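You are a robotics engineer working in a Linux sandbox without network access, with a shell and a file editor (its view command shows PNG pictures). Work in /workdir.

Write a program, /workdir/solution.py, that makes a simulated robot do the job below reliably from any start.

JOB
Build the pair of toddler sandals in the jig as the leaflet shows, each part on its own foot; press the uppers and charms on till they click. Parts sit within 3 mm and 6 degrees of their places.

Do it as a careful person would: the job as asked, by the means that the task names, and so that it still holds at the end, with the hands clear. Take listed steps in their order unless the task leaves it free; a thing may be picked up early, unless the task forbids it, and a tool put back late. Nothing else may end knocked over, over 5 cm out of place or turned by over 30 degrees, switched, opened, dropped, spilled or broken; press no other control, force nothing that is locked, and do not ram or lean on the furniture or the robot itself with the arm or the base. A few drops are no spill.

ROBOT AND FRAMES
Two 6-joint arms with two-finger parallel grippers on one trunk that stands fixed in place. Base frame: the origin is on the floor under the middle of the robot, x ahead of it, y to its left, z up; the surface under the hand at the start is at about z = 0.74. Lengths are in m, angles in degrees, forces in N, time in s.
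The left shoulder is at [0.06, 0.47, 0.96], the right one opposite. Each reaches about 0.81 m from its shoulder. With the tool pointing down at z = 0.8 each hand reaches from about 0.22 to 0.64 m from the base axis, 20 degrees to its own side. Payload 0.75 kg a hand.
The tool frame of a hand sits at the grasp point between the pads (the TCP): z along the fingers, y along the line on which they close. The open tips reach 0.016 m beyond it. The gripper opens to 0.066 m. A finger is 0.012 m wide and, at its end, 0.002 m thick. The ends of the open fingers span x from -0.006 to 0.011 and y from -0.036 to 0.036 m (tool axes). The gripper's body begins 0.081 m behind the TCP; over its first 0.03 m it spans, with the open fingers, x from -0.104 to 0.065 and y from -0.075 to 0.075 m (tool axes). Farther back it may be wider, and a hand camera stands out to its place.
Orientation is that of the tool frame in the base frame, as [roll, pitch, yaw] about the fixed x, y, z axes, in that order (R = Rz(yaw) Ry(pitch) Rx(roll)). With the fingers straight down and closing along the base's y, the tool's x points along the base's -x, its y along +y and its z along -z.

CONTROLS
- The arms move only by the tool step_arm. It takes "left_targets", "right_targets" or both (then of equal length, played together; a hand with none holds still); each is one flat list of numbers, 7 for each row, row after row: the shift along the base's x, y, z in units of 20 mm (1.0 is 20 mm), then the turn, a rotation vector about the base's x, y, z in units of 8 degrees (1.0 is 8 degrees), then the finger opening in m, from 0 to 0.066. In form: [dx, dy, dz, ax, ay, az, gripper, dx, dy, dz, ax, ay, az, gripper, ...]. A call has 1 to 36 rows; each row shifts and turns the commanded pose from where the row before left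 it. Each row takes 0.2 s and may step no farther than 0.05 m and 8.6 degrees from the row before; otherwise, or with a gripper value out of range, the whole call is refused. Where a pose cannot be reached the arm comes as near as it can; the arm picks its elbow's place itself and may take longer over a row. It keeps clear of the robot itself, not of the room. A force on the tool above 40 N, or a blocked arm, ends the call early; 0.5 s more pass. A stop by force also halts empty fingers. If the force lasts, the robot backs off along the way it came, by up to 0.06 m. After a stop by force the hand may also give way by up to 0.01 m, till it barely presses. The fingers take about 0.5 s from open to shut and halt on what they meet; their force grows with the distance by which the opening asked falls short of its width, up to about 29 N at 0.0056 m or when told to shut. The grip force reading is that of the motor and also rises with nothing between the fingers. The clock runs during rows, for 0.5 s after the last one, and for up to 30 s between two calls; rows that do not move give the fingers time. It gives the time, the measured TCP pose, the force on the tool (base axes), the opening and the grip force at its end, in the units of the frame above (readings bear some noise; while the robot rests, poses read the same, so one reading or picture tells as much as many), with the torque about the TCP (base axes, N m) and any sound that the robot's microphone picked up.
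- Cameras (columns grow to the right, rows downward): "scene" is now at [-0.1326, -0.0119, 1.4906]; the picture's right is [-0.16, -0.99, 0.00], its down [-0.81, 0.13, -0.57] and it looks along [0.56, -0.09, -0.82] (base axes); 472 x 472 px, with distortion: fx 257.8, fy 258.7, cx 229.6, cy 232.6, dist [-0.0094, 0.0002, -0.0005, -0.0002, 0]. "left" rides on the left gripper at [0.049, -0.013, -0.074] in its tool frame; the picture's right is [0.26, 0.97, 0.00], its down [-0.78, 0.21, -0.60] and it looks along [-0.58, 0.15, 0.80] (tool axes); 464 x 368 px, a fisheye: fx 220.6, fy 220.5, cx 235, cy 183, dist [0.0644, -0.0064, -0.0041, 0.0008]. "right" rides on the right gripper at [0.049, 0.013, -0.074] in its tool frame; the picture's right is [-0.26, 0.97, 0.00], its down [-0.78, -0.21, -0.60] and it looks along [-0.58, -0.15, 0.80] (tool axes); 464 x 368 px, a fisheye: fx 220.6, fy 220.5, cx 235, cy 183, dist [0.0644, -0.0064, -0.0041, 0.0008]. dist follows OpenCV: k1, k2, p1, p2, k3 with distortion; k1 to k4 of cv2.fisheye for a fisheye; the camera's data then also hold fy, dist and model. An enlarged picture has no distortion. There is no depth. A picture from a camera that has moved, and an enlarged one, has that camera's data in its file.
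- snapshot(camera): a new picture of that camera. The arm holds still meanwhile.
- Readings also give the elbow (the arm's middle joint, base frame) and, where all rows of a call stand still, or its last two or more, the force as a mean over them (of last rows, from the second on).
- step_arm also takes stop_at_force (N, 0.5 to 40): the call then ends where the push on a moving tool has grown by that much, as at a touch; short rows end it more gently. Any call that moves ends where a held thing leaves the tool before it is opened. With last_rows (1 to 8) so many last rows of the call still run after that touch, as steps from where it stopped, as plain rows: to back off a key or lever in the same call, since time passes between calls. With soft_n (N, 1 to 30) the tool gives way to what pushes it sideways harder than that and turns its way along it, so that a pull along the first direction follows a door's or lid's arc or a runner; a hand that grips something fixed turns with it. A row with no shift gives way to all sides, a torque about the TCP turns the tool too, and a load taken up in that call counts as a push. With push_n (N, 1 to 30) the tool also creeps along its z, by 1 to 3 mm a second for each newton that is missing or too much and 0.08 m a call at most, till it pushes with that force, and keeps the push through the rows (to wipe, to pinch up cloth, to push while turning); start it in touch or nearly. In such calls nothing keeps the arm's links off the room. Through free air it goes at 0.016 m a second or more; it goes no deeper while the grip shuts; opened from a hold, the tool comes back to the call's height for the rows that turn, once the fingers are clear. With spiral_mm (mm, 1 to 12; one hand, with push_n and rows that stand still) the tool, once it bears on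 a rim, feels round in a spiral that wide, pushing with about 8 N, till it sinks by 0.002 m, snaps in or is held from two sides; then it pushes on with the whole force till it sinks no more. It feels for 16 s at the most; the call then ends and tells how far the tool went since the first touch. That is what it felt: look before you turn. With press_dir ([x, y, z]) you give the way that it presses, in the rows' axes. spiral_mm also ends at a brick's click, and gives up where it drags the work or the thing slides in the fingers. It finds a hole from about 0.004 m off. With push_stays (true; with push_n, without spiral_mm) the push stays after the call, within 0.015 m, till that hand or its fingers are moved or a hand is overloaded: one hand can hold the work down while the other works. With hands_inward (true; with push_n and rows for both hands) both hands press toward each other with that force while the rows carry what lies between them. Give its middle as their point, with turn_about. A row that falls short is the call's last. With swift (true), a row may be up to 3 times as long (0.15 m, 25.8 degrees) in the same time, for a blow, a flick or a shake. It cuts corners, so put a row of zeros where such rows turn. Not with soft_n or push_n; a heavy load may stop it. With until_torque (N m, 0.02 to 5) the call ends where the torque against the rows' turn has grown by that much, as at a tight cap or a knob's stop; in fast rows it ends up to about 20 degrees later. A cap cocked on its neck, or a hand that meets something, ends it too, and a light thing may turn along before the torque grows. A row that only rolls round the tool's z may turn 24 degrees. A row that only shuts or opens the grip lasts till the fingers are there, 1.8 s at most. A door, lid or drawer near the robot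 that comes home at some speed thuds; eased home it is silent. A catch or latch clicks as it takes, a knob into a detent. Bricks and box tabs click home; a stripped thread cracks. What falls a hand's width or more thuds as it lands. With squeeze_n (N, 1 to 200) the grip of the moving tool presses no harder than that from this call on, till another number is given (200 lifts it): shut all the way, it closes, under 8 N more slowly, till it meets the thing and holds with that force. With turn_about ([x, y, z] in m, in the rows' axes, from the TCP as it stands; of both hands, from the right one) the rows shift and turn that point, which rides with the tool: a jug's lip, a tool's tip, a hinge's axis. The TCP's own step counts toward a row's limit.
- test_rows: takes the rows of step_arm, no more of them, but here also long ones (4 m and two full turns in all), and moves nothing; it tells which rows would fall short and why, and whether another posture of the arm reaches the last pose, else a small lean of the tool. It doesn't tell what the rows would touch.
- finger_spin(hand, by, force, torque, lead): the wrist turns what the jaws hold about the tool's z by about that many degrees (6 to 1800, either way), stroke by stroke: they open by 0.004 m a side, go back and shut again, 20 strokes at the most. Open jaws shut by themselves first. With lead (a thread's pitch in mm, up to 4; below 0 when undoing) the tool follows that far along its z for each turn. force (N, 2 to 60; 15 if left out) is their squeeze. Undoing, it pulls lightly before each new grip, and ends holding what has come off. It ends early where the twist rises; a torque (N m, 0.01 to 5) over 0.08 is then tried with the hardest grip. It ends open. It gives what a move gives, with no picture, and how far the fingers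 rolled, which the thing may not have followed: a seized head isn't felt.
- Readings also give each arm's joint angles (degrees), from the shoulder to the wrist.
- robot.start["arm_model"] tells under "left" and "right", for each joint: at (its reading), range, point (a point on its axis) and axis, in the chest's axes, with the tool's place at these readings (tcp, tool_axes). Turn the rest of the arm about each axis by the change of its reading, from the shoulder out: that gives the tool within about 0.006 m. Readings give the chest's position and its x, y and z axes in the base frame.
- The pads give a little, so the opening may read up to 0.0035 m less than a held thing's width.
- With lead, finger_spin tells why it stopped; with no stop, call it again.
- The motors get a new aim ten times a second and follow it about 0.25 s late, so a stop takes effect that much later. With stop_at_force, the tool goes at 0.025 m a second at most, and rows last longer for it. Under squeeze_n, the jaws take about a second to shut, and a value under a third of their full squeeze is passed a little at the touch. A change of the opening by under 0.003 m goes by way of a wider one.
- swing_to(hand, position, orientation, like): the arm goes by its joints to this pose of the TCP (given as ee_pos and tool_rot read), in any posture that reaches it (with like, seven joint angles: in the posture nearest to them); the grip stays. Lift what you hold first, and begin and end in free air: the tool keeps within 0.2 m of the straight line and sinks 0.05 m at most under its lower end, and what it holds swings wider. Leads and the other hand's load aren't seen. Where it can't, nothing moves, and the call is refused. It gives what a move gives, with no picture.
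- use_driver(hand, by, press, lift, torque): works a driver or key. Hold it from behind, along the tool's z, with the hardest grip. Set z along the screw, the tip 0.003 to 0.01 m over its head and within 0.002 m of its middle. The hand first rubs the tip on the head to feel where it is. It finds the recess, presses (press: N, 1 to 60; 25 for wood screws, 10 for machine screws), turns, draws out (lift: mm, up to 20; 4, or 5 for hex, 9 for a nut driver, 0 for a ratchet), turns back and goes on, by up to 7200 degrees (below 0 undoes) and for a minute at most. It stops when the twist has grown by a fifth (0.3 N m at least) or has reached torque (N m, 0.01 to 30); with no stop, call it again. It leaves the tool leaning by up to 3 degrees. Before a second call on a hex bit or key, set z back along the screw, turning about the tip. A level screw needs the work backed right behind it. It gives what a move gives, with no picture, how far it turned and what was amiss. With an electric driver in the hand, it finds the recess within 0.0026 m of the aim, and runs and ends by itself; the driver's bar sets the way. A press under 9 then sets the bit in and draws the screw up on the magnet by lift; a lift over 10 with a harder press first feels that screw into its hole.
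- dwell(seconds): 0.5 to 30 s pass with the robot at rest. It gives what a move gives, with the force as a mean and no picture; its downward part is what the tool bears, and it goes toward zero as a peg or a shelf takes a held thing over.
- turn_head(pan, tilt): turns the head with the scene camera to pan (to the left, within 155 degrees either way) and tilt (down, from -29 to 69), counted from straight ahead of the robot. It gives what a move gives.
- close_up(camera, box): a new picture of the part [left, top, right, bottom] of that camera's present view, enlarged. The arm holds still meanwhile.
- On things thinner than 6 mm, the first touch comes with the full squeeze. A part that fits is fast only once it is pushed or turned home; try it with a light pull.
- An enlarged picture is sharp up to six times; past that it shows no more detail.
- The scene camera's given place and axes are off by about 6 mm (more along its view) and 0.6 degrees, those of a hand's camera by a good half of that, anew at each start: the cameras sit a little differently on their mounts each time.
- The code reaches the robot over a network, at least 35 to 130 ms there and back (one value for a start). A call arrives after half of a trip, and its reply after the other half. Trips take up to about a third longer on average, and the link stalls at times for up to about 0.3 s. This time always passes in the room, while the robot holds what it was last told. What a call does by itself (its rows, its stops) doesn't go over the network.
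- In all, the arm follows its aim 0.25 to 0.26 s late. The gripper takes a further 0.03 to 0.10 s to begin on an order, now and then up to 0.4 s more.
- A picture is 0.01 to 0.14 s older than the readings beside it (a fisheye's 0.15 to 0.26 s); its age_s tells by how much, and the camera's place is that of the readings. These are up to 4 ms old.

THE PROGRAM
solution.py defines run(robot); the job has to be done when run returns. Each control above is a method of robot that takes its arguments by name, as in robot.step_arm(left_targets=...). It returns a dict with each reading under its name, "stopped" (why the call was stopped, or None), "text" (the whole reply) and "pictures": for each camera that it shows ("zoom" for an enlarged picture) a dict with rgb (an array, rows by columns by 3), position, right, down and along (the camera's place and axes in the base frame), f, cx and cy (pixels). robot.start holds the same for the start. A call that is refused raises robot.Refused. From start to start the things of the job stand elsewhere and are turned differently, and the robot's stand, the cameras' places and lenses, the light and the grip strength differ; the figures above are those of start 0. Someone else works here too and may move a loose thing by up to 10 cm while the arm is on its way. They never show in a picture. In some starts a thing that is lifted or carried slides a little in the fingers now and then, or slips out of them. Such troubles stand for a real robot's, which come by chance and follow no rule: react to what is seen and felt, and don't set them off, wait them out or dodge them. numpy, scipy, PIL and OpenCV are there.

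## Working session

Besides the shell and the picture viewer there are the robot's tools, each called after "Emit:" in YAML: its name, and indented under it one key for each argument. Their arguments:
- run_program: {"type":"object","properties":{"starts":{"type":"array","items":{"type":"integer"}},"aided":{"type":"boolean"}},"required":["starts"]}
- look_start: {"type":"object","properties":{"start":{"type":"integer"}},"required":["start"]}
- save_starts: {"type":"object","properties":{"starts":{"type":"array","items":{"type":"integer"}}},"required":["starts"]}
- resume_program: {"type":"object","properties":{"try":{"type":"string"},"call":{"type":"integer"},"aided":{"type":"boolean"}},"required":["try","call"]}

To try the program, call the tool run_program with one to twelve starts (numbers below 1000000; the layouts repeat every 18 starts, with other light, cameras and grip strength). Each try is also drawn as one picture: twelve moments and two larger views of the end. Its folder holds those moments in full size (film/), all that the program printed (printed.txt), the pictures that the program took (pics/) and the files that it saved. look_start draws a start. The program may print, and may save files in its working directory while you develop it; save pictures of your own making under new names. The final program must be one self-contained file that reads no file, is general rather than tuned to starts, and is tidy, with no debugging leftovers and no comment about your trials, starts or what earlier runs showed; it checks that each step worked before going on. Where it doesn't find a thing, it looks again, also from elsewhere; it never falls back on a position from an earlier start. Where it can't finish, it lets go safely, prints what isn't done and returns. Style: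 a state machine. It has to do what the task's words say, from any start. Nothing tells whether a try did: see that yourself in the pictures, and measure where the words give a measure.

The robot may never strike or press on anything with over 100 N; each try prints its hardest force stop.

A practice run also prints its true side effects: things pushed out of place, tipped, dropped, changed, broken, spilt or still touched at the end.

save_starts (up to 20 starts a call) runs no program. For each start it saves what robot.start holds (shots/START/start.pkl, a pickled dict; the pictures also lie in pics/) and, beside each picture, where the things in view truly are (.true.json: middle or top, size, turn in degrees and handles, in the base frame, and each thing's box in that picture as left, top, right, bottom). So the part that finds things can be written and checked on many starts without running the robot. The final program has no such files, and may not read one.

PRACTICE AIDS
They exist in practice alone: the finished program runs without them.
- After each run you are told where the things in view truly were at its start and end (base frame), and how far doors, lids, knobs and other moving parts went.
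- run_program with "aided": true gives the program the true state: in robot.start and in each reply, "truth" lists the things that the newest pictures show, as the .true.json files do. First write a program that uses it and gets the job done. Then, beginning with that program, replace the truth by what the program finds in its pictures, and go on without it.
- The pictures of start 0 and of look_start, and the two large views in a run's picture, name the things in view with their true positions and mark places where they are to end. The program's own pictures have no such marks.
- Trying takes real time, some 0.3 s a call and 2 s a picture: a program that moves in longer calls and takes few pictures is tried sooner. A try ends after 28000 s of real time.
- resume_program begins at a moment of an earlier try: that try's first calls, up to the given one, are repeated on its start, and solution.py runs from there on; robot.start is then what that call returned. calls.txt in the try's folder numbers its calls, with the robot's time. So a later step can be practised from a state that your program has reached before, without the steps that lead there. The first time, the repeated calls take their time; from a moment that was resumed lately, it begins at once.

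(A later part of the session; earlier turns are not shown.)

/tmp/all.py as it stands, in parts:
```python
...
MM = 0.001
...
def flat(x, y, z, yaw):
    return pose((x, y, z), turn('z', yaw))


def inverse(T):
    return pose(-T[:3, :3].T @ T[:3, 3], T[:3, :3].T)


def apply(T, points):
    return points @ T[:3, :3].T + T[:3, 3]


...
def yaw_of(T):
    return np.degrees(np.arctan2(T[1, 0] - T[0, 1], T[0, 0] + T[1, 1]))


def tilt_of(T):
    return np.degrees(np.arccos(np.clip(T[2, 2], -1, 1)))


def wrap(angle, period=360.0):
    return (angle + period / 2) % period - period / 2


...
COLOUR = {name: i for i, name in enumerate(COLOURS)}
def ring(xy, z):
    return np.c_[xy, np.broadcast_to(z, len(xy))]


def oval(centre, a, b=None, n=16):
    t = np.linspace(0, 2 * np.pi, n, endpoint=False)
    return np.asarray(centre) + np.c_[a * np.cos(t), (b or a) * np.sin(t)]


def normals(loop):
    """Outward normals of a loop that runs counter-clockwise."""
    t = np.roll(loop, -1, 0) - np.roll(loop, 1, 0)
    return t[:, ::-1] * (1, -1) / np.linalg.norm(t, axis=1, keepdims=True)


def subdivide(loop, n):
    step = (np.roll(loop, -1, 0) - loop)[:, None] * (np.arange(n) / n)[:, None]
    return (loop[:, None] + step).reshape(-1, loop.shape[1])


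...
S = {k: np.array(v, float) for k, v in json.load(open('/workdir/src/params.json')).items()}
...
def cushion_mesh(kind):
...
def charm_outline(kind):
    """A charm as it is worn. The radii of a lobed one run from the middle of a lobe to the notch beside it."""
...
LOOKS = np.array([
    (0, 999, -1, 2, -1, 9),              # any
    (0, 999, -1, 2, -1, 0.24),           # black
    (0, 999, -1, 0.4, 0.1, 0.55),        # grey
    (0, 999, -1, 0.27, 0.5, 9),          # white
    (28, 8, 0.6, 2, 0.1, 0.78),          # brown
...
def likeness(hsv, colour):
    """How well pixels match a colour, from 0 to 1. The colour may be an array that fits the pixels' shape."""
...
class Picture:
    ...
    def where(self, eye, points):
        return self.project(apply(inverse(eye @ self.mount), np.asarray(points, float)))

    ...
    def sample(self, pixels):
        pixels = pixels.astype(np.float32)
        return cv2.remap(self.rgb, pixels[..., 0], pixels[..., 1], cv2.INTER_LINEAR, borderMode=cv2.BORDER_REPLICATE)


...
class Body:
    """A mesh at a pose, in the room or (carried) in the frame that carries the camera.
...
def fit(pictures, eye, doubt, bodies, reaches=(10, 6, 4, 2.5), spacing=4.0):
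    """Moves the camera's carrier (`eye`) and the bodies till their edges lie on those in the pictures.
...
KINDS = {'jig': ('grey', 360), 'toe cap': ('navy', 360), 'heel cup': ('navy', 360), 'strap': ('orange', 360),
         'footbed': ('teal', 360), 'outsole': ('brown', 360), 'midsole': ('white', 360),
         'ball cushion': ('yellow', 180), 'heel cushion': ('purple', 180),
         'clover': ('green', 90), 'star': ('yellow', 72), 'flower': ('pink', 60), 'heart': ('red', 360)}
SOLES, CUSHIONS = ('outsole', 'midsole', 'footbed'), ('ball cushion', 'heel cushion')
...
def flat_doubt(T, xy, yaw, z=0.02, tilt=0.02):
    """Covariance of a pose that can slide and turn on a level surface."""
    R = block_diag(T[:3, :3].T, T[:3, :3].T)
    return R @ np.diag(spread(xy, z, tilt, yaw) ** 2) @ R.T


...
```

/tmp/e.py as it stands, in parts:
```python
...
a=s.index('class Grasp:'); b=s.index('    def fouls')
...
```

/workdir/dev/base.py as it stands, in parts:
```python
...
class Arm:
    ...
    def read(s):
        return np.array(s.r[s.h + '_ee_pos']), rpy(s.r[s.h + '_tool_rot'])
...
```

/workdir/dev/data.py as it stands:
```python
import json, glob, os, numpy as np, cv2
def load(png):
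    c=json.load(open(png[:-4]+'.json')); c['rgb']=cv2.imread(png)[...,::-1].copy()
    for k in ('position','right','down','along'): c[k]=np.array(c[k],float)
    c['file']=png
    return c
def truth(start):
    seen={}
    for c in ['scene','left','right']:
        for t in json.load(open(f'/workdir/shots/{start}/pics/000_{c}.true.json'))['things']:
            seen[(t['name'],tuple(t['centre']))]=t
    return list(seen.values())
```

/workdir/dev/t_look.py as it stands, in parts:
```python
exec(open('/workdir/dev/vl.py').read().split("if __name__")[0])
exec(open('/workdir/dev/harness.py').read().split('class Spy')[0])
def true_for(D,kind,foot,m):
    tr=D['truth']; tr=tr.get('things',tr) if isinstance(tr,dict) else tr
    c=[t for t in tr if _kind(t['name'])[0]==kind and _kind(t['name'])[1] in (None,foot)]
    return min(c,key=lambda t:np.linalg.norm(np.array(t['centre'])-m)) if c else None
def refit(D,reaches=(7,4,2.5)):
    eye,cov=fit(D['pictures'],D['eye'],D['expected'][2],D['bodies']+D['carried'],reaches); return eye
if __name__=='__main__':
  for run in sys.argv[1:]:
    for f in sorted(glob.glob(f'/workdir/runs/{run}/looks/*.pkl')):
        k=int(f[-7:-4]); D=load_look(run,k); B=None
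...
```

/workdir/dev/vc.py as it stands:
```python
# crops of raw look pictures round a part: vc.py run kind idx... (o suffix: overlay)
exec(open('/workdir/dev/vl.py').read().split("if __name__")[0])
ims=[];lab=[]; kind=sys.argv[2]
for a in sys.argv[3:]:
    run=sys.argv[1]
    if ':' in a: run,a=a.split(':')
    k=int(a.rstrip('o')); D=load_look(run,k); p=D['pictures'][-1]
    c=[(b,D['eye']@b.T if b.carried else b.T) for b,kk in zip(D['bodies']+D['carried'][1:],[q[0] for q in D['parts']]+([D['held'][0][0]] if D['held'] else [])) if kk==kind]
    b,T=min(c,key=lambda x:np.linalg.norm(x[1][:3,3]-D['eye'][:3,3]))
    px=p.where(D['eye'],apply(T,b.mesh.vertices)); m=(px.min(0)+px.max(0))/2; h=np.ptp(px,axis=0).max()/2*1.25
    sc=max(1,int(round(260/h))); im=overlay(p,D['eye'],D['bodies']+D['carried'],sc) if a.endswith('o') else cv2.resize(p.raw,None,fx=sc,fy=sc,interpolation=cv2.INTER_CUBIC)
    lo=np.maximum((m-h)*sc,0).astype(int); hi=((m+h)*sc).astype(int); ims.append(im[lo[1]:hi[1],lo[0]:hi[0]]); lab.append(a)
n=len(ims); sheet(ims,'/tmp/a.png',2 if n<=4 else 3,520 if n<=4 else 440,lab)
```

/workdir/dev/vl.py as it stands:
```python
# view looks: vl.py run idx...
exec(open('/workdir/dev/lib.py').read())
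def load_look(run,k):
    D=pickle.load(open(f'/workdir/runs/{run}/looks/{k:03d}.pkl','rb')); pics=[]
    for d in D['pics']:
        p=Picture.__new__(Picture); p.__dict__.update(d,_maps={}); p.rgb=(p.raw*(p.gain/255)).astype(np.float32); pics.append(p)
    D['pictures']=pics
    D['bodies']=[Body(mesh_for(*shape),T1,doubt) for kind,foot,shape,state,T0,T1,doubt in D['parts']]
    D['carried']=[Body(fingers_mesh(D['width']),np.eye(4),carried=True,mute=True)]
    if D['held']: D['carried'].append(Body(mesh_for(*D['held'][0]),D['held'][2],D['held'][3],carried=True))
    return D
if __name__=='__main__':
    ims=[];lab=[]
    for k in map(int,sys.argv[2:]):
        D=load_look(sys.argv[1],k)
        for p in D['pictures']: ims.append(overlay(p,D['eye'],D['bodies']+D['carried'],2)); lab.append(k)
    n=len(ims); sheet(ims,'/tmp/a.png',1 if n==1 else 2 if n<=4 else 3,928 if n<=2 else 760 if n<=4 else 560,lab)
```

```bash
cd /workdir; cat dev/lib.py dev/bundle.py dev/runbundle2.py; python3 - <<'E'
import json
t=json.load(open('/workdir/shots/0/pics/000_scene.true.json'))
t=t.get('things',t) if isinstance(t,dict) else t
for x in t: print(x)
E
```

```text
import glob, json, pickle, sys, time
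def _src(upto):
    txt=''.join(open(f).read() for f in sorted(glob.glob('/workdir/src/[0-9]*.py')) if int(f.split('/')[-1][:2])<=upto)
    return txt.replace('#PARAMS',"S = {k: np.array(v, float) for k, v in json.load(open('/workdir/src/params.json')).items()}")
exec(compile(_src(99),'/tmp/all.py','exec')); open('/tmp/all.py','w').write(_src(99))
exec(open('/workdir/dev/data.py').read())
np.set_printoptions(precision=2,suppress=True,linewidth=200)
def overlay(pic,eye,bodies,scale=2,spacing=3,crop=None,found=True):
    im=cv2.resize(pic.raw,None,fx=scale,fy=scale,interpolation=cv2.INTER_CUBIC)
    e=Edges(pic,eye,bodies,spacing)
    if len(e.owner):
        e.locate(eye,bodies); e.search(2.5); m=e.misses()
        for p,w,d in zip(e.pixel,e.weight,m):
            c=(0,255,0) if (w>0.15 and abs(d)<1.2) else (255,0,255)
            cv2.circle(im,tuple(int(round(v*8)) for v in (p+0.5)*scale-0.5),6,c,-1,cv2.LINE_AA,3)
        if crop:
            sel=e.pixel if crop is True else e.pixel[e.owner==crop-1]
            c=(sel.min(0)+sel.max(0))/2; h=np.ptp(sel,axis=0).max()/2+10
            a=np.maximum((c-h)*scale,0).astype(int); b=((c+h)*scale).astype(int); im=im[a[1]:b[1],a[0]:b[0]]
    return im
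def sheet(ims,out,cols=3,size=500,labels=None):
    rows=(len(ims)+cols-1)//cols; hh=min(size,max(int(size*im.shape[0]/im.shape[1]) for im in ims)); W=np.zeros((rows*hh,cols*size,3),np.uint8)
    for k,im in enumerate(ims):
        s=min(size/im.shape[1],hh/im.shape[0]); im=cv2.resize(im,None,fx=s,fy=s,interpolation=cv2.INTER_AREA if s<1 else cv2.INTER_CUBIC)[:hh,:size].copy()
        if labels: cv2.putText(im,str(labels[k]),(3,14),0,0.45,(255,0,0),1,cv2.LINE_AA)
        W[(k//cols)*hh:(k//cols)*hh+im.shape[0],(k%cols)*size:(k%cols)*size+im.shape[1]]=im
    cv2.imwrite(out,W[...,::-1])
TNAME={'outsole':'outsole','midsole':'midsole','footbed':'footbed','toe cap':'toe cap','instep strap':'strap','heel cup':'heel cup'}
_M={}
def mesh_of(kind,foot='L',fresh=False):
    if fresh or (kind,foot) not in _M: _M[kind,foot]=build(kind,foot)
    return _M[kind,foot]
def kind_of(name):
    if name.endswith('cushion'): return name,'L'
    if name.endswith('charm'): return name.split()[0],'L'
    return TNAME[name.split(' ',1)[1]],name[0].upper()
def true_pose(t):
    k=kind_of(t['name']); m=mesh_of(*k)
    T=flat(t['centre'][0],t['centre'][1],0.74,t['yaw'])
    return k,T@pose((-m.middle[0],-m.middle[1],0))
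def build(kind,foot): return jig_mesh() if kind=='jig' else fingers_mesh(foot) if kind=='fingers' else part_mesh(kind,foot)
def rpy(r): return Rotation.from_euler('xyz',r,degrees=True).as_matrix()
exec(open('/workdir/dev/lib.py').read())
JIGS={}
def jig_guess(start):
    T={t['name']:t['centre'] for t in truth(start)}
    return T
def bodies_for(start,jig=None,loose=1.0):
    B=[]
    for t in truth(start):
        k,T=true_pose(t); b=Body(mesh_of(*k),T,spread(0.35*loose,0.01,0.01,0.35*loose)); b.key=k; b.t=t; B.append(b)
    if jig is not None:
        b=Body(mesh_of('jig'),jig,spread(3,0.01,0.01,1)); b.key=('jig','L'); b.t=None; B.append(b)
    return B
def extra(B,kind,foot,x,y,yaw):
    b=Body(mesh_of(kind,foot),flat(x,y,0.74,yaw),spread(3,0.01,0.01,10)); b.key=(kind,foot); b.t=None; B.append(b); return b
def make_views():
    V=[]
    J0=flat(0.457,-0.110,0.74,-90)
    B=bodies_for(0,J0)
    V.append(dict(pics=[Picture(load(f)) for f in sorted(glob.glob('runs/002_start0/pics/*zoom.png'))[-3:]],eye=np.eye(4),doubt=spread(10,10,1,1),B=B,name='scene0'))
    for s in range(9):
        V.append(dict(pics=[Picture(load(f)) for f in sorted(glob.glob(f'runs/003_start{s}/pics/*zoom.png'))],eye=np.eye(4),doubt=spread(10,10,1,1),B=bodies_for(s,J0 if s==0 else None),name=f'scene{s}'))
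    files=sorted(glob.glob('runs/005_start0/pics/*zoom.png'))[:-1]+sorted(glob.glob('runs/006_start0/pics/*zoom.png'))[:-1]+sorted(glob.glob('runs/004_start0/pics/0[1-9]*right.png'))
    for f in files:
        if '005_start0/pics/030' in f or '005_start0/pics/064' in f: continue
        p=Picture(load(f)); eye=p.stated; p.mount=np.eye(4)
        B=bodies_for(0,J0)
        extra(B,'flower','L',0.4215,0.0095,1.4+0); extra(B,'heart','L',0.3145,-0.147,125.8+90)
        V.append(dict(pics=[p],eye=eye,doubt=spread(10,10,2.5,2.5),B=B,name=f[5:8]+f[-14:-4],hand=True))
    for v in V:
        ps=v['pics']
        v['B']=[b for b in v['B'] if any(p.shows(p.project(apply(b.in_camera(p,v['eye']),b.mesh.middle)),-120 if b.key[0] in('jig','outsole','midsole','footbed') else -40) and apply(b.in_camera(p,v['eye']),b.mesh.middle)[2]>0.03 for p in ps)]
    return V
def refit(v,first=False):
    for b in v['B']:
        b.mesh=mesh_of(*b.key)
        if b.t is not None: b.prior=true_pose(b.t)[1]
    if first:
        if v.get('hand'):
            v['eye']=aim(v['pics'][0],v['eye'],v['B'],120 if not v['pics'][0].fisheye else 30)
            v['eye'],_=fit(v['pics'],v['eye'],v['doubt'],v['B'],(24,16,10,6,4))
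        else: v['eye'],_=fit(v['pics'],v['eye'],v['doubt'],v['B'],(16,10,6,4))
    v['eye'],_=fit(v['pics'],v['eye'],v['doubt'],v['B'],(5,3))
def shape_jac(keys,free):
    J={}
    base={k:mesh_of(*k,fresh=True).vertices for k in keys}
    dep={'outline':['jig','outsole','midsole','footbed'],'pegs':['outsole','midsole','footbed','toe cap','strap','heel cup']}
    for k in keys: J[k]=np.zeros((len(base[k]),3,len(free)),np.float32)
    for n,(name,i) in enumerate(free):
        S[name][i]+=0.01
        for k in keys:
            if name=='outline' and k[0] not in dep[name]: continue
            if name.startswith(('toe cap','strap','heel cup')) and not name.startswith(k[0]): continue
            if name in CHARMS and name!=k[0]: continue
            m=build(*k)
            J[k][:,:,n]=(m.vertices-base[k])/0.01
        S[name][i]-=0.01
    return J
def step(V,free,reach=4,damp=1.0,prior=None):
    keys=sorted({b.key for v in V for b in v['B']}); J=shape_jac(keys,free); n=len(free)
    H=np.eye(n)*damp; g=np.zeros(n); tot=[]
    if prior: prior(H,g,free)
    for v in V:
        B=v['B']; eye=v['eye']
        for b in B: b.mesh=mesh_of(*b.key)
        doubts=np.concatenate([v['doubt']]+[b.doubt for b in B]); m=len(doubts)
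        off=np.concatenate([np.zeros(6)]+[untwist(inverse(b.prior)@b.T) for b in B])
        A=np.zeros((m+n,m+n)); r=np.zeros(m+n); A[:m,:m]=np.eye(m)*10; r[:m]=-off/doubts*10
        for p in v['pics']:
            e=Edges(p,eye,B,3)
            if not len(e.owner): continue
            e.locate(eye,B); e.search(reach); miss,slope=e.misses(),e.slopes()
            rows=np.zeros((len(miss),len(B)+1,6)); gg=slope@p.mount[:3,:3].T
            rows[:,0]=-np.c_[gg,np.cross(apply(p.mount,e.point),gg)]
            gg=np.einsum('ni,nij->nj',slope,e.poses[:,:3,:3]); rows[np.arange(len(miss)),e.owner+1]=np.c_[gg,np.cross(e.local,gg)]
            sh=np.zeros((len(miss),n))
            for k,b in enumerate(B):
                s=e.owner==k
                if s.any(): sh[s]=np.einsum('ni,nip->np',gg[s],J[b.key][e.ends[s,0]]*(1-e.share[s,:,None])+J[b.key][e.ends[s,1]]*e.share[s,:,None])
            X=np.c_[rows.reshape(len(miss),-1)*doubts,sh]; w=e.weight/(1+(miss/(reach/4))**2)
            A+=X.T@(X*w[:,None]); r+=X.T@(miss*w); tot.append(np.abs(miss[e.weight>0.15]))
        K=np.linalg.solve(A[:m,:m],np.c_[A[:m,m:],r[:m]])
        H+=A[m:,m:]-A[m:,:m]@K[:,:-1]; g+=r[m:]-A[m:,:m]@K[:,-1]
    d=np.linalg.solve(H,g)
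    for (name,i),x in zip(free,d): S[name][i]+=np.clip(x,-1.5,1.5)
    _M.clear(); tot=np.concatenate(tot)
    print('median miss',np.median(tot).round(3),'n',len(tot),'max step',np.abs(d).max().round(2),free[np.abs(d).argmax()],flush=True)
def save(): json.dump({k:np.round(v,3).tolist() for k,v in S.items()},open('/workdir/src/params.json','w'))
exec(open('/workdir/dev/bundle.py').read())
V=make_views()
V=[v for v in V if v.get('hand')]
for v in V:
    v['B']=[b for b in v['B'] if b.key[0]!='heart']
V=[v for v in V if any(b.key[0] in UPPERS for b in v['B'])]
for v in V: refit(v,True)
for st in range(9,18):
    L=pickle.load(open(f'/workdir/dev/lay/{st}.pkl','rb'))
    for (kind,foot),T in L['parts'].items():
        if kind not in UPPERS: continue
        p=min(L['pics'],key=lambda p:np.linalg.norm(p.where(L['eye'],T[:3,3])-p.size/2))
        cands=[]
        for d in (0,180) if kind=='strap' else (0,):
            m=mesh_of(kind,foot); c=pose(m.middle*[1,1,0]); T2=T@c@flat(0,0,0,d)@inverse(c)
            b=Body(m,T2,spread(3,0.01,0.01,5)); b.key=(kind,foot); b.t=None; fit([p],L['eye'],None,[b],(6,4,3,2.5),3); cands.append(b)
        if kind=='strap': print(st,foot,[round(b.support,2) for b in cands])
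        V.append(dict(pics=[p],eye=L['eye'],doubt=spread(0.01,0.01,0.01,0.01),B=[max(cands,key=lambda b:b.support)],name=f'z{st}'))
free=[(k,i) for k in S if k.startswith(('toe cap','strap','heel cup','socket')) and not k.endswith('stud') for i in range(len(S[k]))]
S0={k:v.copy() for k,v in S.items()}
def prior(H,g,free):
    idx={f:n for n,f in enumerate(free)}
    for n,(k,i) in enumerate(free):
        H[n,n]+=3; g[n]+=3*(S0[k][i]-S[k][i])
    for k,st in (('heel cup',3),):
        A=S0[k].reshape(-1,st)[:,:2]; t=np.gradient(A,axis=0); t/=np.linalg.norm(t,axis=1,keepdims=True)
        for j in range(1,len(A)-1):
            J=[idx[k,j*st],idx[k,j*st+1]]; H[np.ix_(J,J)]+=300*np.outer(t[j],t[j]); g[J]+=300*t[j]*(t[j]@(S0[k]-S[k])[j*st:j*st+2])
for r in (5,4,4,3,3,3,3):
    step(V,free,r,5,prior)
    for v in V: refit(v)
    save()
for k in S:
    if (S[k]!=S0[k]).any(): print(k,S[k]-S0[k])
ims=[overlay(v['pics'][0],v['eye'],v['B'],5,spacing=2,crop=True) for v in V if v['name'][0]=='z' and v['B'][0].key[0]=='strap']
sheet(ims,'/tmp/o.png',6,300,[f"{v['name']} {v['B'][0].support:.2f}" for v in V if v['name'][0]=='z' and v['B'][0].key[0]=='strap'])
{'name': 'left outsole', 'centre': [0.469, 0.074, 0.755], 'size': [0.063, 0.159, 0.03], 'yaw': -89.0, 'tilt': 0, 'foot_top_z': [0.74, 0.77], 'box': [173, 202, 190, 237]}
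{'name': 'left midsole', 'centre': [0.458, -0.425, 0.744], 'size': [0.063, 0.159, 0.008], 'yaw': -94.0, 'tilt': 0, 'foot_top_z': [0.74, 0.748], 'box': [301, 189, 323, 222]}
{'name': 'left footbed', 'centre': [0.44, 0.287, 0.744], 'size': [0.063, 0.159, 0.008], 'yaw': -90.0, 'tilt': 0, 'foot_top_z': [0.74, 0.748], 'box': [113, 215, 132, 253]}
{'name': 'heel cushion', 'centre': [0.453, 0.195, 0.744], 'size': [0.022, 0.026, 0.008], 'yaw': 61.0, 'tilt': 0, 'foot_top_z': [0.74, 0.748], 'box': [145, 223, 152, 230]}
{'name': 'ball cushion', 'centre': [0.297, -0.048, 0.744], 'size': [0.027, 0.029, 0.008], 'yaw': -149.0, 'tilt': 0, 'foot_top_z': [0.74, 0.748], 'box': [217, 250, 225, 259]}
{'name': 'right outsole', 'centre': [0.365, -0.563, 0.755], 'size': [0.063, 0.159, 0.03], 'yaw': -19.0, 'tilt': 0, 'foot_top_z': [0.74, 0.77], 'box': [333, 207, 378, 227]}
{'name': 'right midsole', 'centre': [0.615, 0.168, 0.744], 'size': [0.063, 0.159, 0.008], 'yaw': 86.0, 'tilt': 0, 'foot_top_z': [0.74, 0.748], 'box': [147, 184, 163, 209]}
{'name': 'right footbed', 'centre': [0.48, -0.295, 0.744], 'size': [0.063, 0.159, 0.008], 'yaw': -92.0, 'tilt': 0, 'foot_top_z': [0.74, 0.748], 'box': [267, 189, 288, 222]}
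{'name': 'heel cushion', 'centre': [0.351, -0.284, 0.744], 'size': [0.022, 0.026, 0.008], 'yaw': -2.0, 'tilt': 0, 'foot_top_z': [0.74, 0.748], 'box': [281, 228, 288, 234]}
{'name': 'ball cushion', 'centre': [0.311, 0.011, 0.744], 'size': [0.027, 0.029, 0.008], 'yaw': 110.0, 'tilt': 0, 'foot_top_z': [0.74, 0.748], 'box': [199, 249, 208, 257]}
{'name': 'left toe cap', 'centre': [0.316, -0.428, 0.757], 'size': [0.062, 0.04, 0.034], 'yaw': -82.0, 'tilt': 0, 'foot_top_z': [0.74, 0.774], 'box': [319, 228, 338, 242]}
{'name': 'clover charm', 'centre': [0.264, -0.447, 0.744], 'size': [0.019, 0.019, 0.008], 'yaw': 156.0, 'tilt': 0, 'foot_top_z': [0.74, 0.748], 'box': [333, 243, 340, 249]}
{'name': 'left instep strap', 'centre': [0.371, 0.41, 0.762], 'size': [0.062, 0.024, 0.045], 'yaw': 98.0, 'tilt': 0, 'foot_top_z': [0.74, 0.785], 'box': [72, 244, 94, 260]}
{'name': 'star charm', 'centre': [0.264, 0.147, 0.744], 'size': [0.022, 0.021, 0.008], 'yaw': -43.0, 'tilt': 0, 'foot_top_z': [0.74, 0.748], 'box': [159, 268, 167, 275]}
{'name': 'left heel cup', 'centre': [0.29, -0.292, 0.76], 'size': [0.051, 0.052, 0.04], 'yaw': 110.0, 'tilt': 0, 'foot_top_z': [0.74, 0.78], 'box': [283, 234, 301, 254]}
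{'name': 'right toe cap', 'centre': [0.276, 0.229, 0.757], 'size': [0.062, 0.04, 0.034], 'yaw': 2.0, 'tilt': 0, 'foot_top_z': [0.74, 0.774], 'box': [131, 261, 144, 281]}
```

```bash
cd /workdir; python3 dev/vc.py 015_start3 flower 74 75o 76 76o 77 77o
```

```text
(no output)
```

View /tmp/a.png

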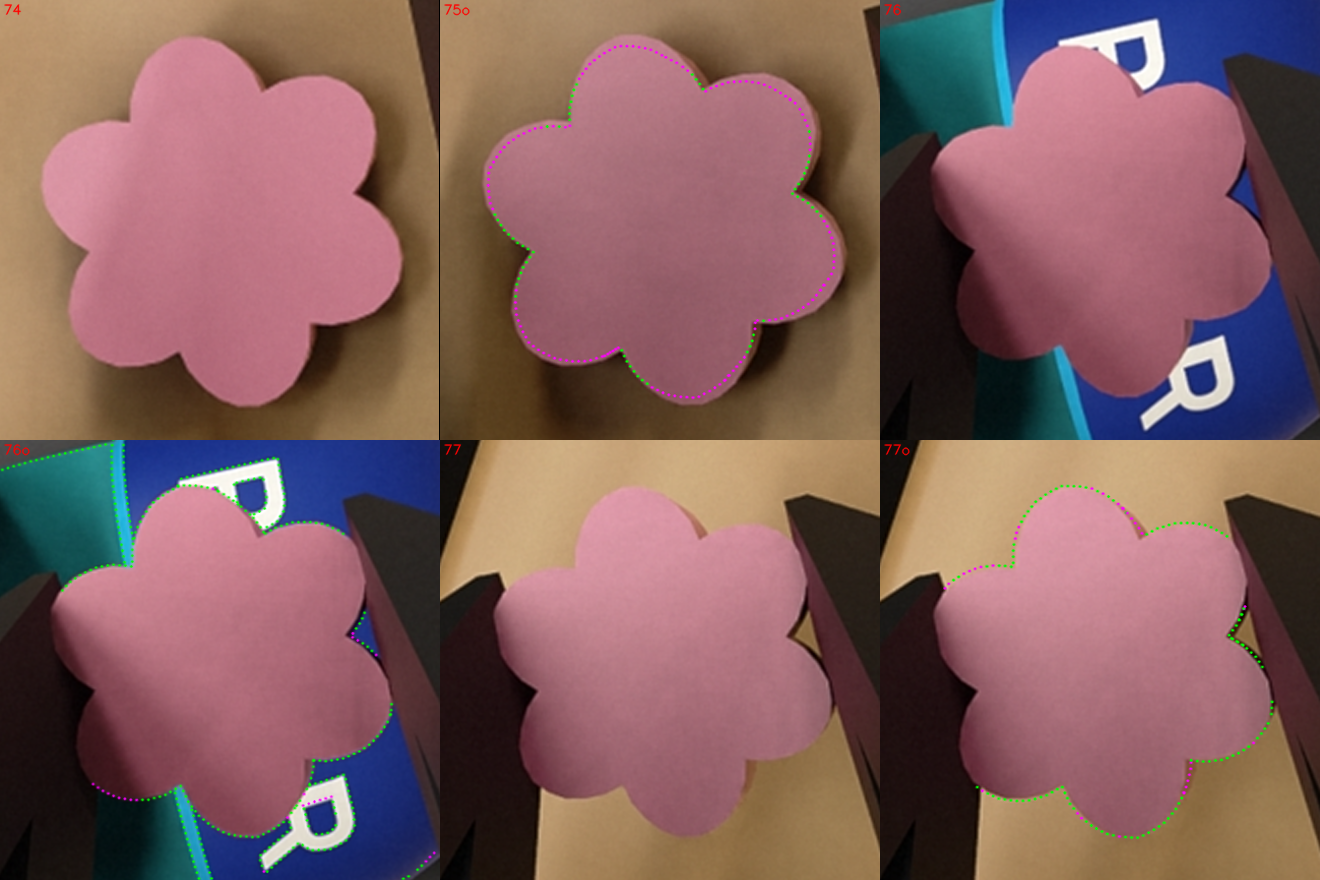

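```bash
cd /workdir; cat > dev/t_cush.py <<'E'
exec(open('/workdir/dev/t_look.py').read().split("if __name__")[0])
def items(runs,kinds):
  for run in runs:
    for f in sorted(glob.glob(f'/workdir/runs/{run}/looks/*.pkl')):
        k=int(f[-7:-4]); D0=pickle.load(open(f,'rb'))
        kind=D0['held'][0][0] if D0['held'] else D0['focus'][0] if D0['focus'] else None
        if kind not in kinds or len(D0['pics'])<2: continue
        D=load_look(run,k)
        if D['held']: B=D['carried'][1]; st='held'; foot=D['held'][0][1]
        else:
            i=[p[:2] for p in D['parts']].index(D['focus']); B=D['bodies'][i]; st=D['parts'][i][3]; foot=D['focus'][1]
        yield run,k,D,B,kind,foot,st
if __name__=='__main__':
  for run,k,D,B,kind,foot,st in items(sys.argv[1:],CUSHIONS):
    T=D['eye']@B.T if st=='held' else B.T
    t=true_for(D,kind,foot,apply(T,B.mesh.middle)); j=[ (p,true_for(D,p[0],p[1],p[5][:3,3])) for p in D['parts'] if p[0] in SOLES]
    wy=np.median([wrap(b['yaw']-yaw_of(a[5])) for a,b in j if b] or [0])
    cam=(D['eye']@D['pictures'][0].mount)[:3,3]; v=inverse(T)[:3,:3]@(cam-T[:3,3])
    print(run,k,kind[:4],st,'view %.0f'%np.degrees(np.arccos(v[2]/np.linalg.norm(v))),'yawerr %.1f'%wrap(t['yaw']-yaw_of(T),180),'world %.1f'%wy,'tilt',t['tilt'],round(tilt_of(T),1))
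E
python3 dev/t_cush.py 015_start{0,1,3,6} 2>&1 | tail -50; python3 - <<'E'
import pickle,glob
seen={}
for f in glob.glob('/workdir/runs/01[2-5]*/looks/*.pkl'):
    D=pickle.load(open(f,'rb')); tr=D['truth']; tr=tr.get('things',tr) if isinstance(tr,dict) else tr
    for t in tr or []: seen.setdefault(t['name'],set()).add(tuple(t['size']))
for k,v in seen.items(): print(k,v)
E
```

```text
Traceback (most recent call last):
  File "/workdir/dev/t_cush.py", line 1, in <module>
    exec(open('/workdir/dev/t_look.py').read().split("if __name__")[0])
    ~~~~^^^^^^^^^^^^^^^^^^^^^^^^^^^^^^^^^^^^^^^^^^^^^^^^^^^^^^^^^^^^^^^
  File "<string>", line 1
    exec(open('/workdir/dev/vl.py').read().split("
                                                 ^
SyntaxError: unterminated string literal (detected at line 1)
left outsole {(0.063, 0.159, 0.03)}
left midsole {(0.063, 0.159, 0.008)}
left footbed {(0.063, 0.159, 0.008)}
heel cushion {(0.022, 0.026, 0.008)}
ball cushion {(0.027, 0.029, 0.008)}
right outsole {(0.063, 0.159, 0.03)}
right midsole {(0.063, 0.159, 0.008)}
right footbed {(0.063, 0.159, 0.008)}
left toe cap {(0.062, 0.04, 0.034)}
clover charm {(0.019, 0.019, 0.008)}
left instep strap {(0.062, 0.024, 0.045)}
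star charm {(0.022, 0.021, 0.008)}
left heel cup {(0.051, 0.052, 0.04)}
right toe cap {(0.062, 0.04, 0.034)}
flower charm {(0.022, 0.019, 0.008)}
right instep strap {(0.062, 0.024, 0.045)}
right heel cup {(0.051, 0.052, 0.04)}
heart charm {(0.021, 0.019, 0.008)}
```

```bash
cd /workdir; python3 - <<'E'
s=open('dev/t_look.py').read()
head=s[s.index('\n')+1:s.index("if __name__=='__main__':\n  for run")]
vl=open('dev/vl.py').read(); vl=vl[:vl.index("if __name__")]
c=open('dev/t_cush.py').read(); items=c[c.index('def items'):c.index("if __name__=='__main__':\n  for run")]
open('dev/lk.py','w').write(vl+head+items)
open('dev/t_cush.py','w').write("exec(open('/workdir/dev/lk.py').read())\n"+c[c.index("if __name__=='__main__':\n  for run"):])
E
python3 dev/t_cush.py 015_start{0,1,3,6} 2>&1 | tail -50
```

```text
015_start0 25 heel loose view 8 yawerr -1.5 world -1.0 tilt 0 0.0
015_start0 26 heel held view 9 yawerr -3.5 world -0.6 tilt 0 1.8
015_start0 27 heel loose view 5 yawerr -1.1 world -0.6 tilt 0 0.0
015_start0 28 heel loose view 6 yawerr 0.9 world -0.4 tilt 0 0.0
015_start0 29 heel loose view 9 yawerr 1.1 world -0.3 tilt 0 0.0
015_start0 30 heel held view 9 yawerr 0.8 world -0.3 tilt 1 3.4
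015_start0 31 heel held view 8 yawerr 2.4 world -0.1 tilt 4 1.2
015_start0 32 heel placed view 7 yawerr 2.1 world 0.1 tilt 0 2.0
015_start1 19 ball loose view 7 yawerr -2.4 world -0.6 tilt 0 0.0
015_start1 20 ball loose view 8 yawerr -4.1 world -0.6 tilt 0 0.0
015_start1 21 ball held view 7 yawerr -2.2 world -0.6 tilt 1 2.1
015_start1 22 ball loose view 5 yawerr -1.3 world -0.6 tilt 0 0.0
015_start1 23 ball loose view 5 yawerr -0.7 world -0.6 tilt 0 0.0
015_start1 24 ball loose view 7 yawerr 0.4 world -0.6 tilt 0 0.0
015_start1 25 ball held view 6 yawerr -1.2 world -0.5 tilt 0 0.3
015_start1 26 ball held view 7 yawerr -0.6 world -0.5 tilt 1 0.5
015_start1 27 ball placed view 9 yawerr -1.4 world -0.8 tilt 0 4.8
015_start1 28 heel loose view 4 yawerr 0.8 world -0.6 tilt 0 0.0
015_start1 29 heel loose view 5 yawerr 1.1 world -0.6 tilt 0 0.0
015_start1 30 heel held view 9 yawerr 23.5 world -0.4 tilt 3 7.4
015_start1 31 heel held view 16 yawerr 1.1 world -0.6 tilt 10 8.3
015_start1 32 heel held view 17 yawerr -2.4 world -0.6 tilt 18 1.1
015_start1 33 heel loose view 10 yawerr -2.1 world -0.6 tilt 0 0.0
015_start1 34 heel loose view 5 yawerr -0.7 world -0.6 tilt 0 0.0
015_start1 35 heel loose view 6 yawerr 1.0 world -0.5 tilt 0 0.0
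015_start1 36 heel held view 3 yawerr -0.6 world -0.5 tilt 1 4.0
015_start1 37 heel held view 3 yawerr -1.2 world -0.5 tilt 3 0.1
015_start1 38 heel held view 3 yawerr -1.1 world -0.5 tilt 3 0.2
015_start1 39 heel placed view 3 yawerr -13.5 world -0.5 tilt 22 0.6
015_start3 18 ball loose view 7 yawerr -6.6 world 0.0 tilt 0 0.0
015_start3 19 ball loose view 6 yawerr -6.3 world 0.0 tilt 0 0.0
015_start3 20 ball loose view 8 yawerr -3.9 world 0.0 tilt 0 0.0
015_start3 21 ball held view 8 yawerr 1.4 world 0.1 tilt 0 1.3
015_start3 22 ball held view 7 yawerr 2.3 world 0.2 tilt 1 0.8
015_start3 23 ball placed view 7 yawerr 0.7 world 0.3 tilt 0 1.4
015_start3 24 heel loose view 6 yawerr 0.9 world 0.2 tilt 0 0.0
015_start3 25 heel loose view 9 yawerr 3.8 world 0.0 tilt 0 0.0
015_start3 26 heel held view 11 yawerr 4.8 world 0.3 tilt 1 3.0
015_start3 27 heel held view 14 yawerr 2.2 world 0.3 tilt 4 2.0
015_start3 28 heel placed view 9 yawerr -3.3 world 0.5 tilt 0 1.9
015_start6 31 ball loose view 4 yawerr -0.3 world 0.1 tilt 0 0.0
015_start6 32 ball loose view 5 yawerr -0.3 world 0.1 tilt 0 0.0
015_start6 33 ball held view 6 yawerr -0.3 world 0.0 tilt 0 0.3
015_start6 34 ball held view 7 yawerr -0.1 world 0.2 tilt 1 1.2
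015_start6 35 ball placed view 4 yawerr 2.5 world 0.4 tilt 0 0.7
015_start6 36 heel loose view 5 yawerr -1.1 world 0.0 tilt 0 0.0
015_start6 37 heel loose view 8 yawerr -1.2 world 0.0 tilt 0 0.0
015_start6 38 heel held view 7 yawerr -1.0 world 0.0 tilt 1 1.0
015_start6 39 heel held view 7 yawerr -1.3 world 0.0 tilt 1 0.9
015_start6 40 heel placed view 6 yawerr 3.6 world 0.0 tilt 0 2.2
```

```bash
cd /workdir; python3 dev/vc.py 015_start3 "ball cushion" 18o 20o 21o 23 015_start1:20o 015_start1:20
```

```text
(no output)
```

View /tmp/a.png

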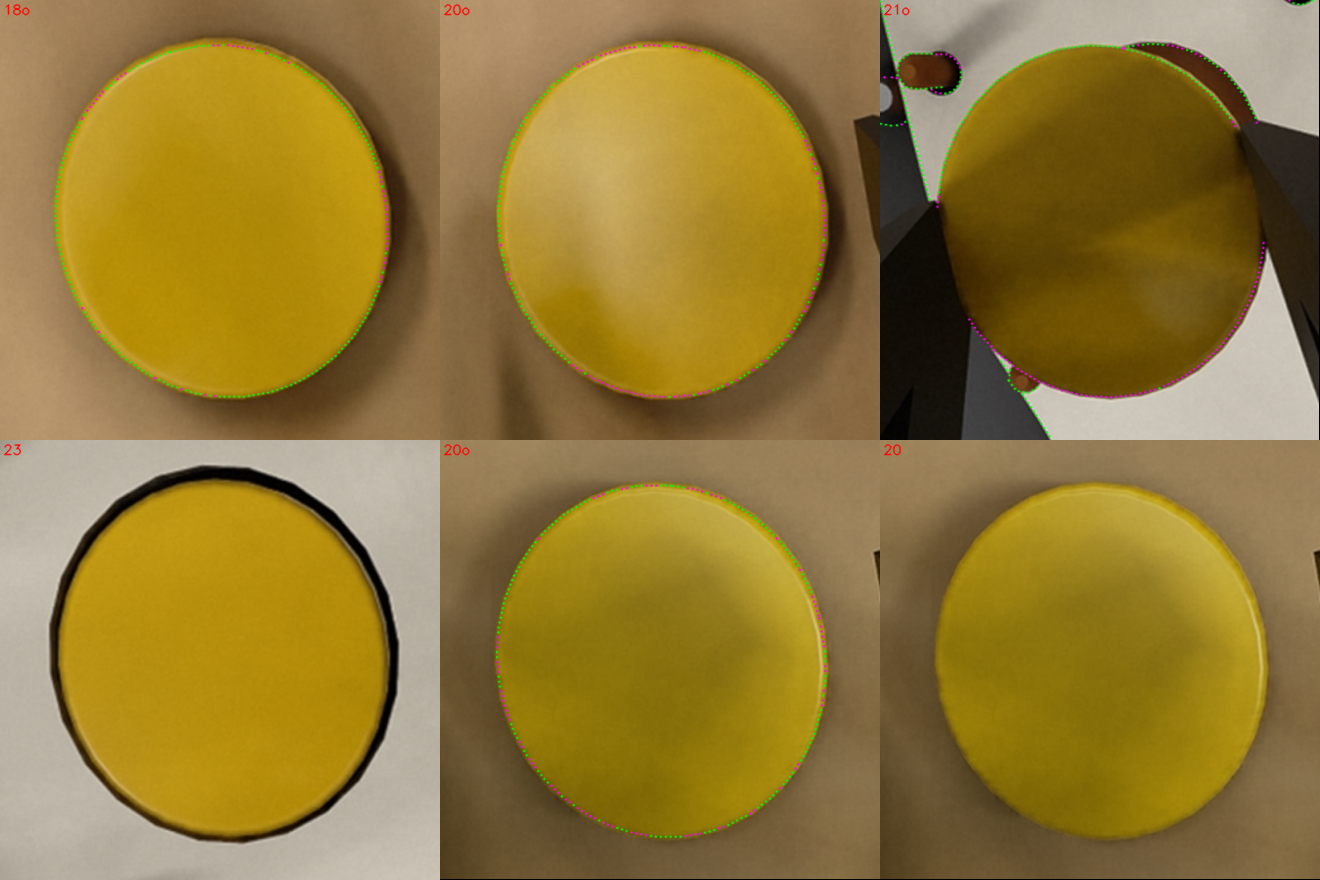

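```bash
cd /workdir; cat > dev/t_rim.py <<'E'
exec(open('/workdir/dev/lk.py').read())
# unrolled rims: rows = radial offset, columns = angle
rows=[]
for a in sys.argv[2:]:
    run,k=a.split(':'); 
    D=load_look(run,int(k)); p=D['pictures'][-1]
    if D['held']: B=D['carried'][1]; T=D['eye']@B.T; kind=D['held'][0][0]
    else: i=[q[:2] for q in D['parts']].index(D['focus']); B=D['bodies'][i]; T=B.T; kind=D['focus'][0]
    loop=oval((0,0),*S[kind],n=300) if kind in CUSHIONS else subdivide(charm_outline(kind),6)
    loop=loop[np.linspace(0,len(loop)-1,300).astype(int)]
    nr=normals(loop); pts=np.array([ring(loop+d*nr,7.3) for d in np.linspace(1.8,-1.8,60)])*MM
    rgb=p.sample(p.where(D['eye'],apply(T,pts))); hsv=cv2.cvtColor(rgb,cv2.COLOR_RGB2HSV)
    h0=LOOKS[COLOUR[KINDS[kind][0]],0]
    cm=lambda x:cv2.applyColorMap((np.clip(x,0,1)*255).astype(np.uint8),cv2.COLORMAP_TURBO)[...,::-1]
    hh=wrap(hsv[...,0]-36)/wrap(h0-36)
    r=np.hstack([(np.clip(rgb,0,1)*255).astype(np.uint8),cm(hh*0.6+0.2),cm(hsv[...,1]),cm(likeness(hsv,COLOUR[KINDS[kind][0]]))]); r[30,::4]=255
    cv2.putText(r,a[4:],(2,10),0,0.35,(255,255,255)); rows.append(np.vstack([r,np.zeros((3,)+r.shape[1:],np.uint8)]))
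cv2.imwrite('/tmp/a.png',np.vstack(rows)[...,::-1])
E
python3 dev/t_rim.py x 015_start3:{18,19,20,21,23,24,25,26,28,74,75} 015_start1:{20,21,27,29} 015_start6:{35,40}
```

```text
(no output)
```

View /tmp/a.png

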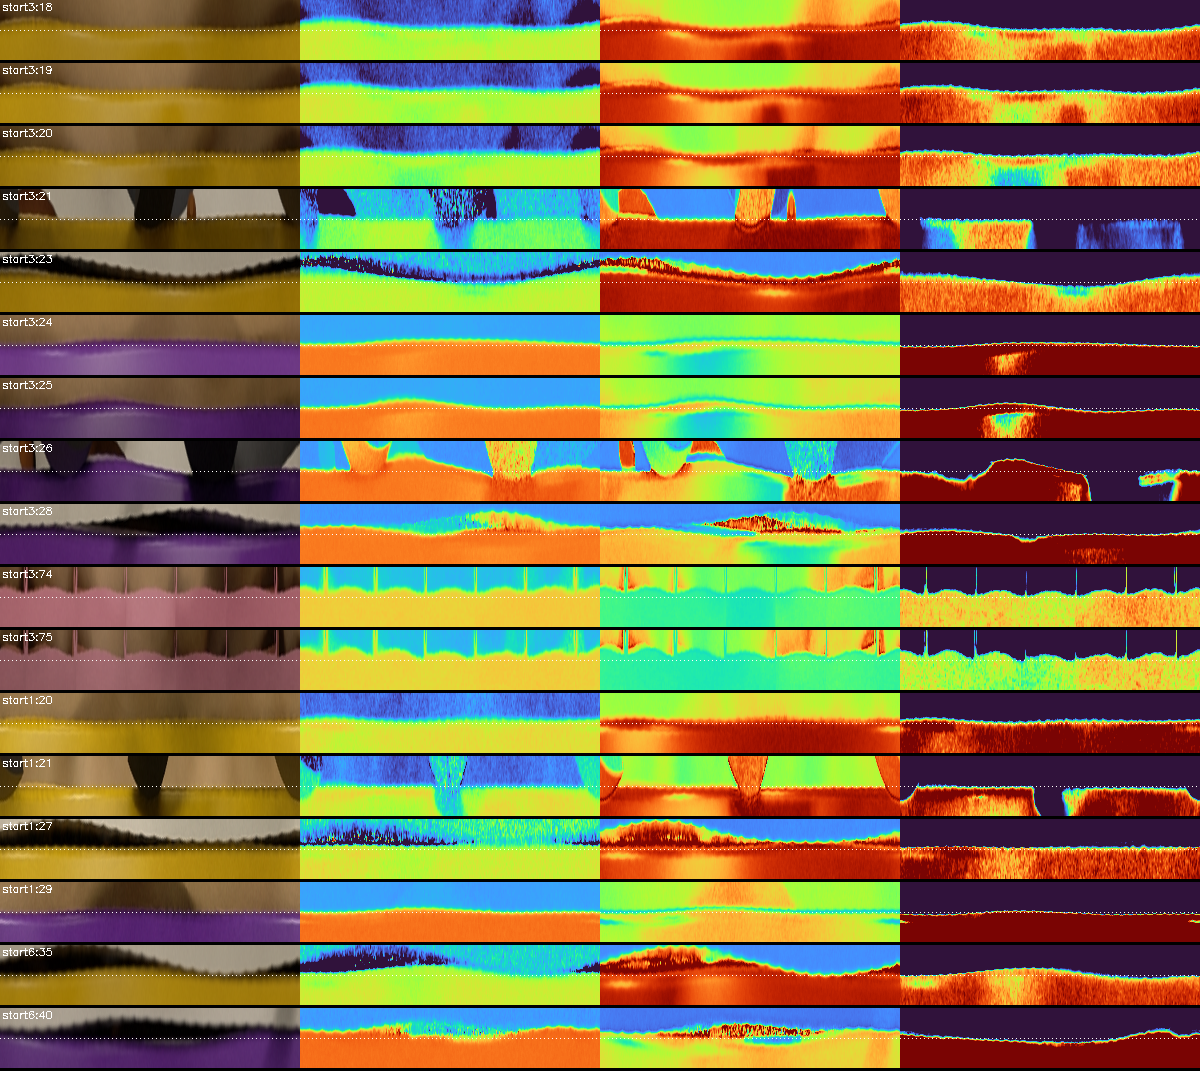

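```bash
cd /workdir; cat > dev/t_cush2.py <<'E'
exec(open('/workdir/dev/lk.py').read())
cv2.setNumThreads(1)
DATA=[]
for run,k,D,B,kind,foot,st in items(['015_start0','015_start1','015_start3','015_start6'],CUSHIONS):
    T=D['eye']@B.T if st=='held' else B.T
    t=true_for(D,kind,foot,apply(T,B.mesh.middle)); j=[ (p,true_for(D,p[0],p[1],p[5][:3,3])) for p in D['parts'] if p[0] in SOLES]
    wy=np.median([wrap(b['yaw']-yaw_of(a[5])) for a,b in j if b] or [0])
    if t['tilt']<5 and not (run,k)==('015_start1',30): DATA.append((run,k,D,B,kind,st,t['yaw']-wy,B.T))
print(DATA[0][2]['pictures'][1].size,DATA[0][2]['pictures'][1].focal)
def trial(name,reaches,spacing=3,yaw=30,tilt=0.5,zoom_only=True):
    E={}
    for run,k,D,B,kind,st,ty,T0 in DATA:
        eye=D['eye']; W=eye@T0 if st=='held' else T0
        if st!='held': W=flat(*W[:3,3],yaw_of(W))
        b=Body(cushion_mesh(kind),W,flat_doubt(W,3,yaw,2 if st=='held' else .3,tilt))
        others=[Body(o.mesh,o.T,carried=o.carried,mute=o.mesh is D['carried'][0].mesh or True) for o in D['bodies']+D['carried'] if o is not B and not (st=='placed' and o.mesh.radius>0.05) and not(st=='held' and not o.carried)]
        fit(D['pictures'][-1:],eye,None,[b]+others,reaches,spacing)
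        E.setdefault((kind[:4],st),[]).append((wrap(ty-yaw_of(b.T),180),b.support))
    print(name)
    for key,v in E.items(): v=np.array(v); print('  ',key,np.round(v[:,0],1),'sup',np.round(np.percentile(v[:,1],[0,50]),2))
if __name__=='__main__':
    trial('plain',(10,7,5,4,3,2.5))
    LOOKS[COLOUR['yellow']]=(50,9,0.45,2,0.12,9); LOOKS[COLOUR['purple']]=(274,22,0.2,2,0.08,9)
    trial('wide',(10,7,5,4,3,2.5))
E
python3 dev/t_cush2.py
```

```text
[464 464] [1103.4 1103.4]
plain
   ('ball', 'loose') [-2.6 -2.8 -1.9 -1.5 -2.6 -0.4  0.6  2.7 -6.4 -6.2 -3.8 -0.4 -0.2] sup [0.95 1.  ]
   ('ball', 'held') [-3.  -3.2 -1.9 -0.5 -0.8  1.   3.3 -2.  -2. ] sup [0.36 0.84]
   ('heel', 'loose') [-0.7 -0.6 -0.   1.2  3.1  1.4  2.  -1.8  1.5  1.9  0.7  3.7 -0.8 -1. ] sup [0.82 1.  ]
   ('heel', 'held') [-3.6  1.2  2.5 -0.7 -0.8 -0.6  4.3  2.7 -1.1 -0.8] sup [0.69 0.89]
   ('heel', 'placed') [0.8 0.6 1.9] sup [0.97 0.99]
   ('ball', 'placed') [-4.6 -3.6 -3. ] sup [0.97 1.  ]
wide
   ('ball', 'loose') [-0.1 -2.5 -1.3 -1.4 -1.3 -0.1  0.7  1.3 -2.7 -1.2 -0.4 -0.2 -0.1] sup [0.97 1.  ]
   ('ball', 'held') [-3.1 -3.3 -1.9 -0.3 -0.9 -2.  -0.1 -0.7  0.8] sup [0.51 0.94]
   ('heel', 'loose') [-0.8 -0.4 -2.1  1.3  3.4  0.3 -0.1 -1.6 -0.4 -0.4  3.   3.4 -0.8 -0.9] sup [0.96 1.  ]
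   ('heel', 'held') [-0.   1.6  2.6 -0.7 -0.7  0.5  4.2  5.3 -2.1 -2.9] sup [0.84 0.96]
   ('heel', 'placed') [0.7 4.3 2.1] sup [0.87 0.98]
   ('ball', 'placed') [-0.1 -3.4 -4.1] sup [0.93 0.98]
```

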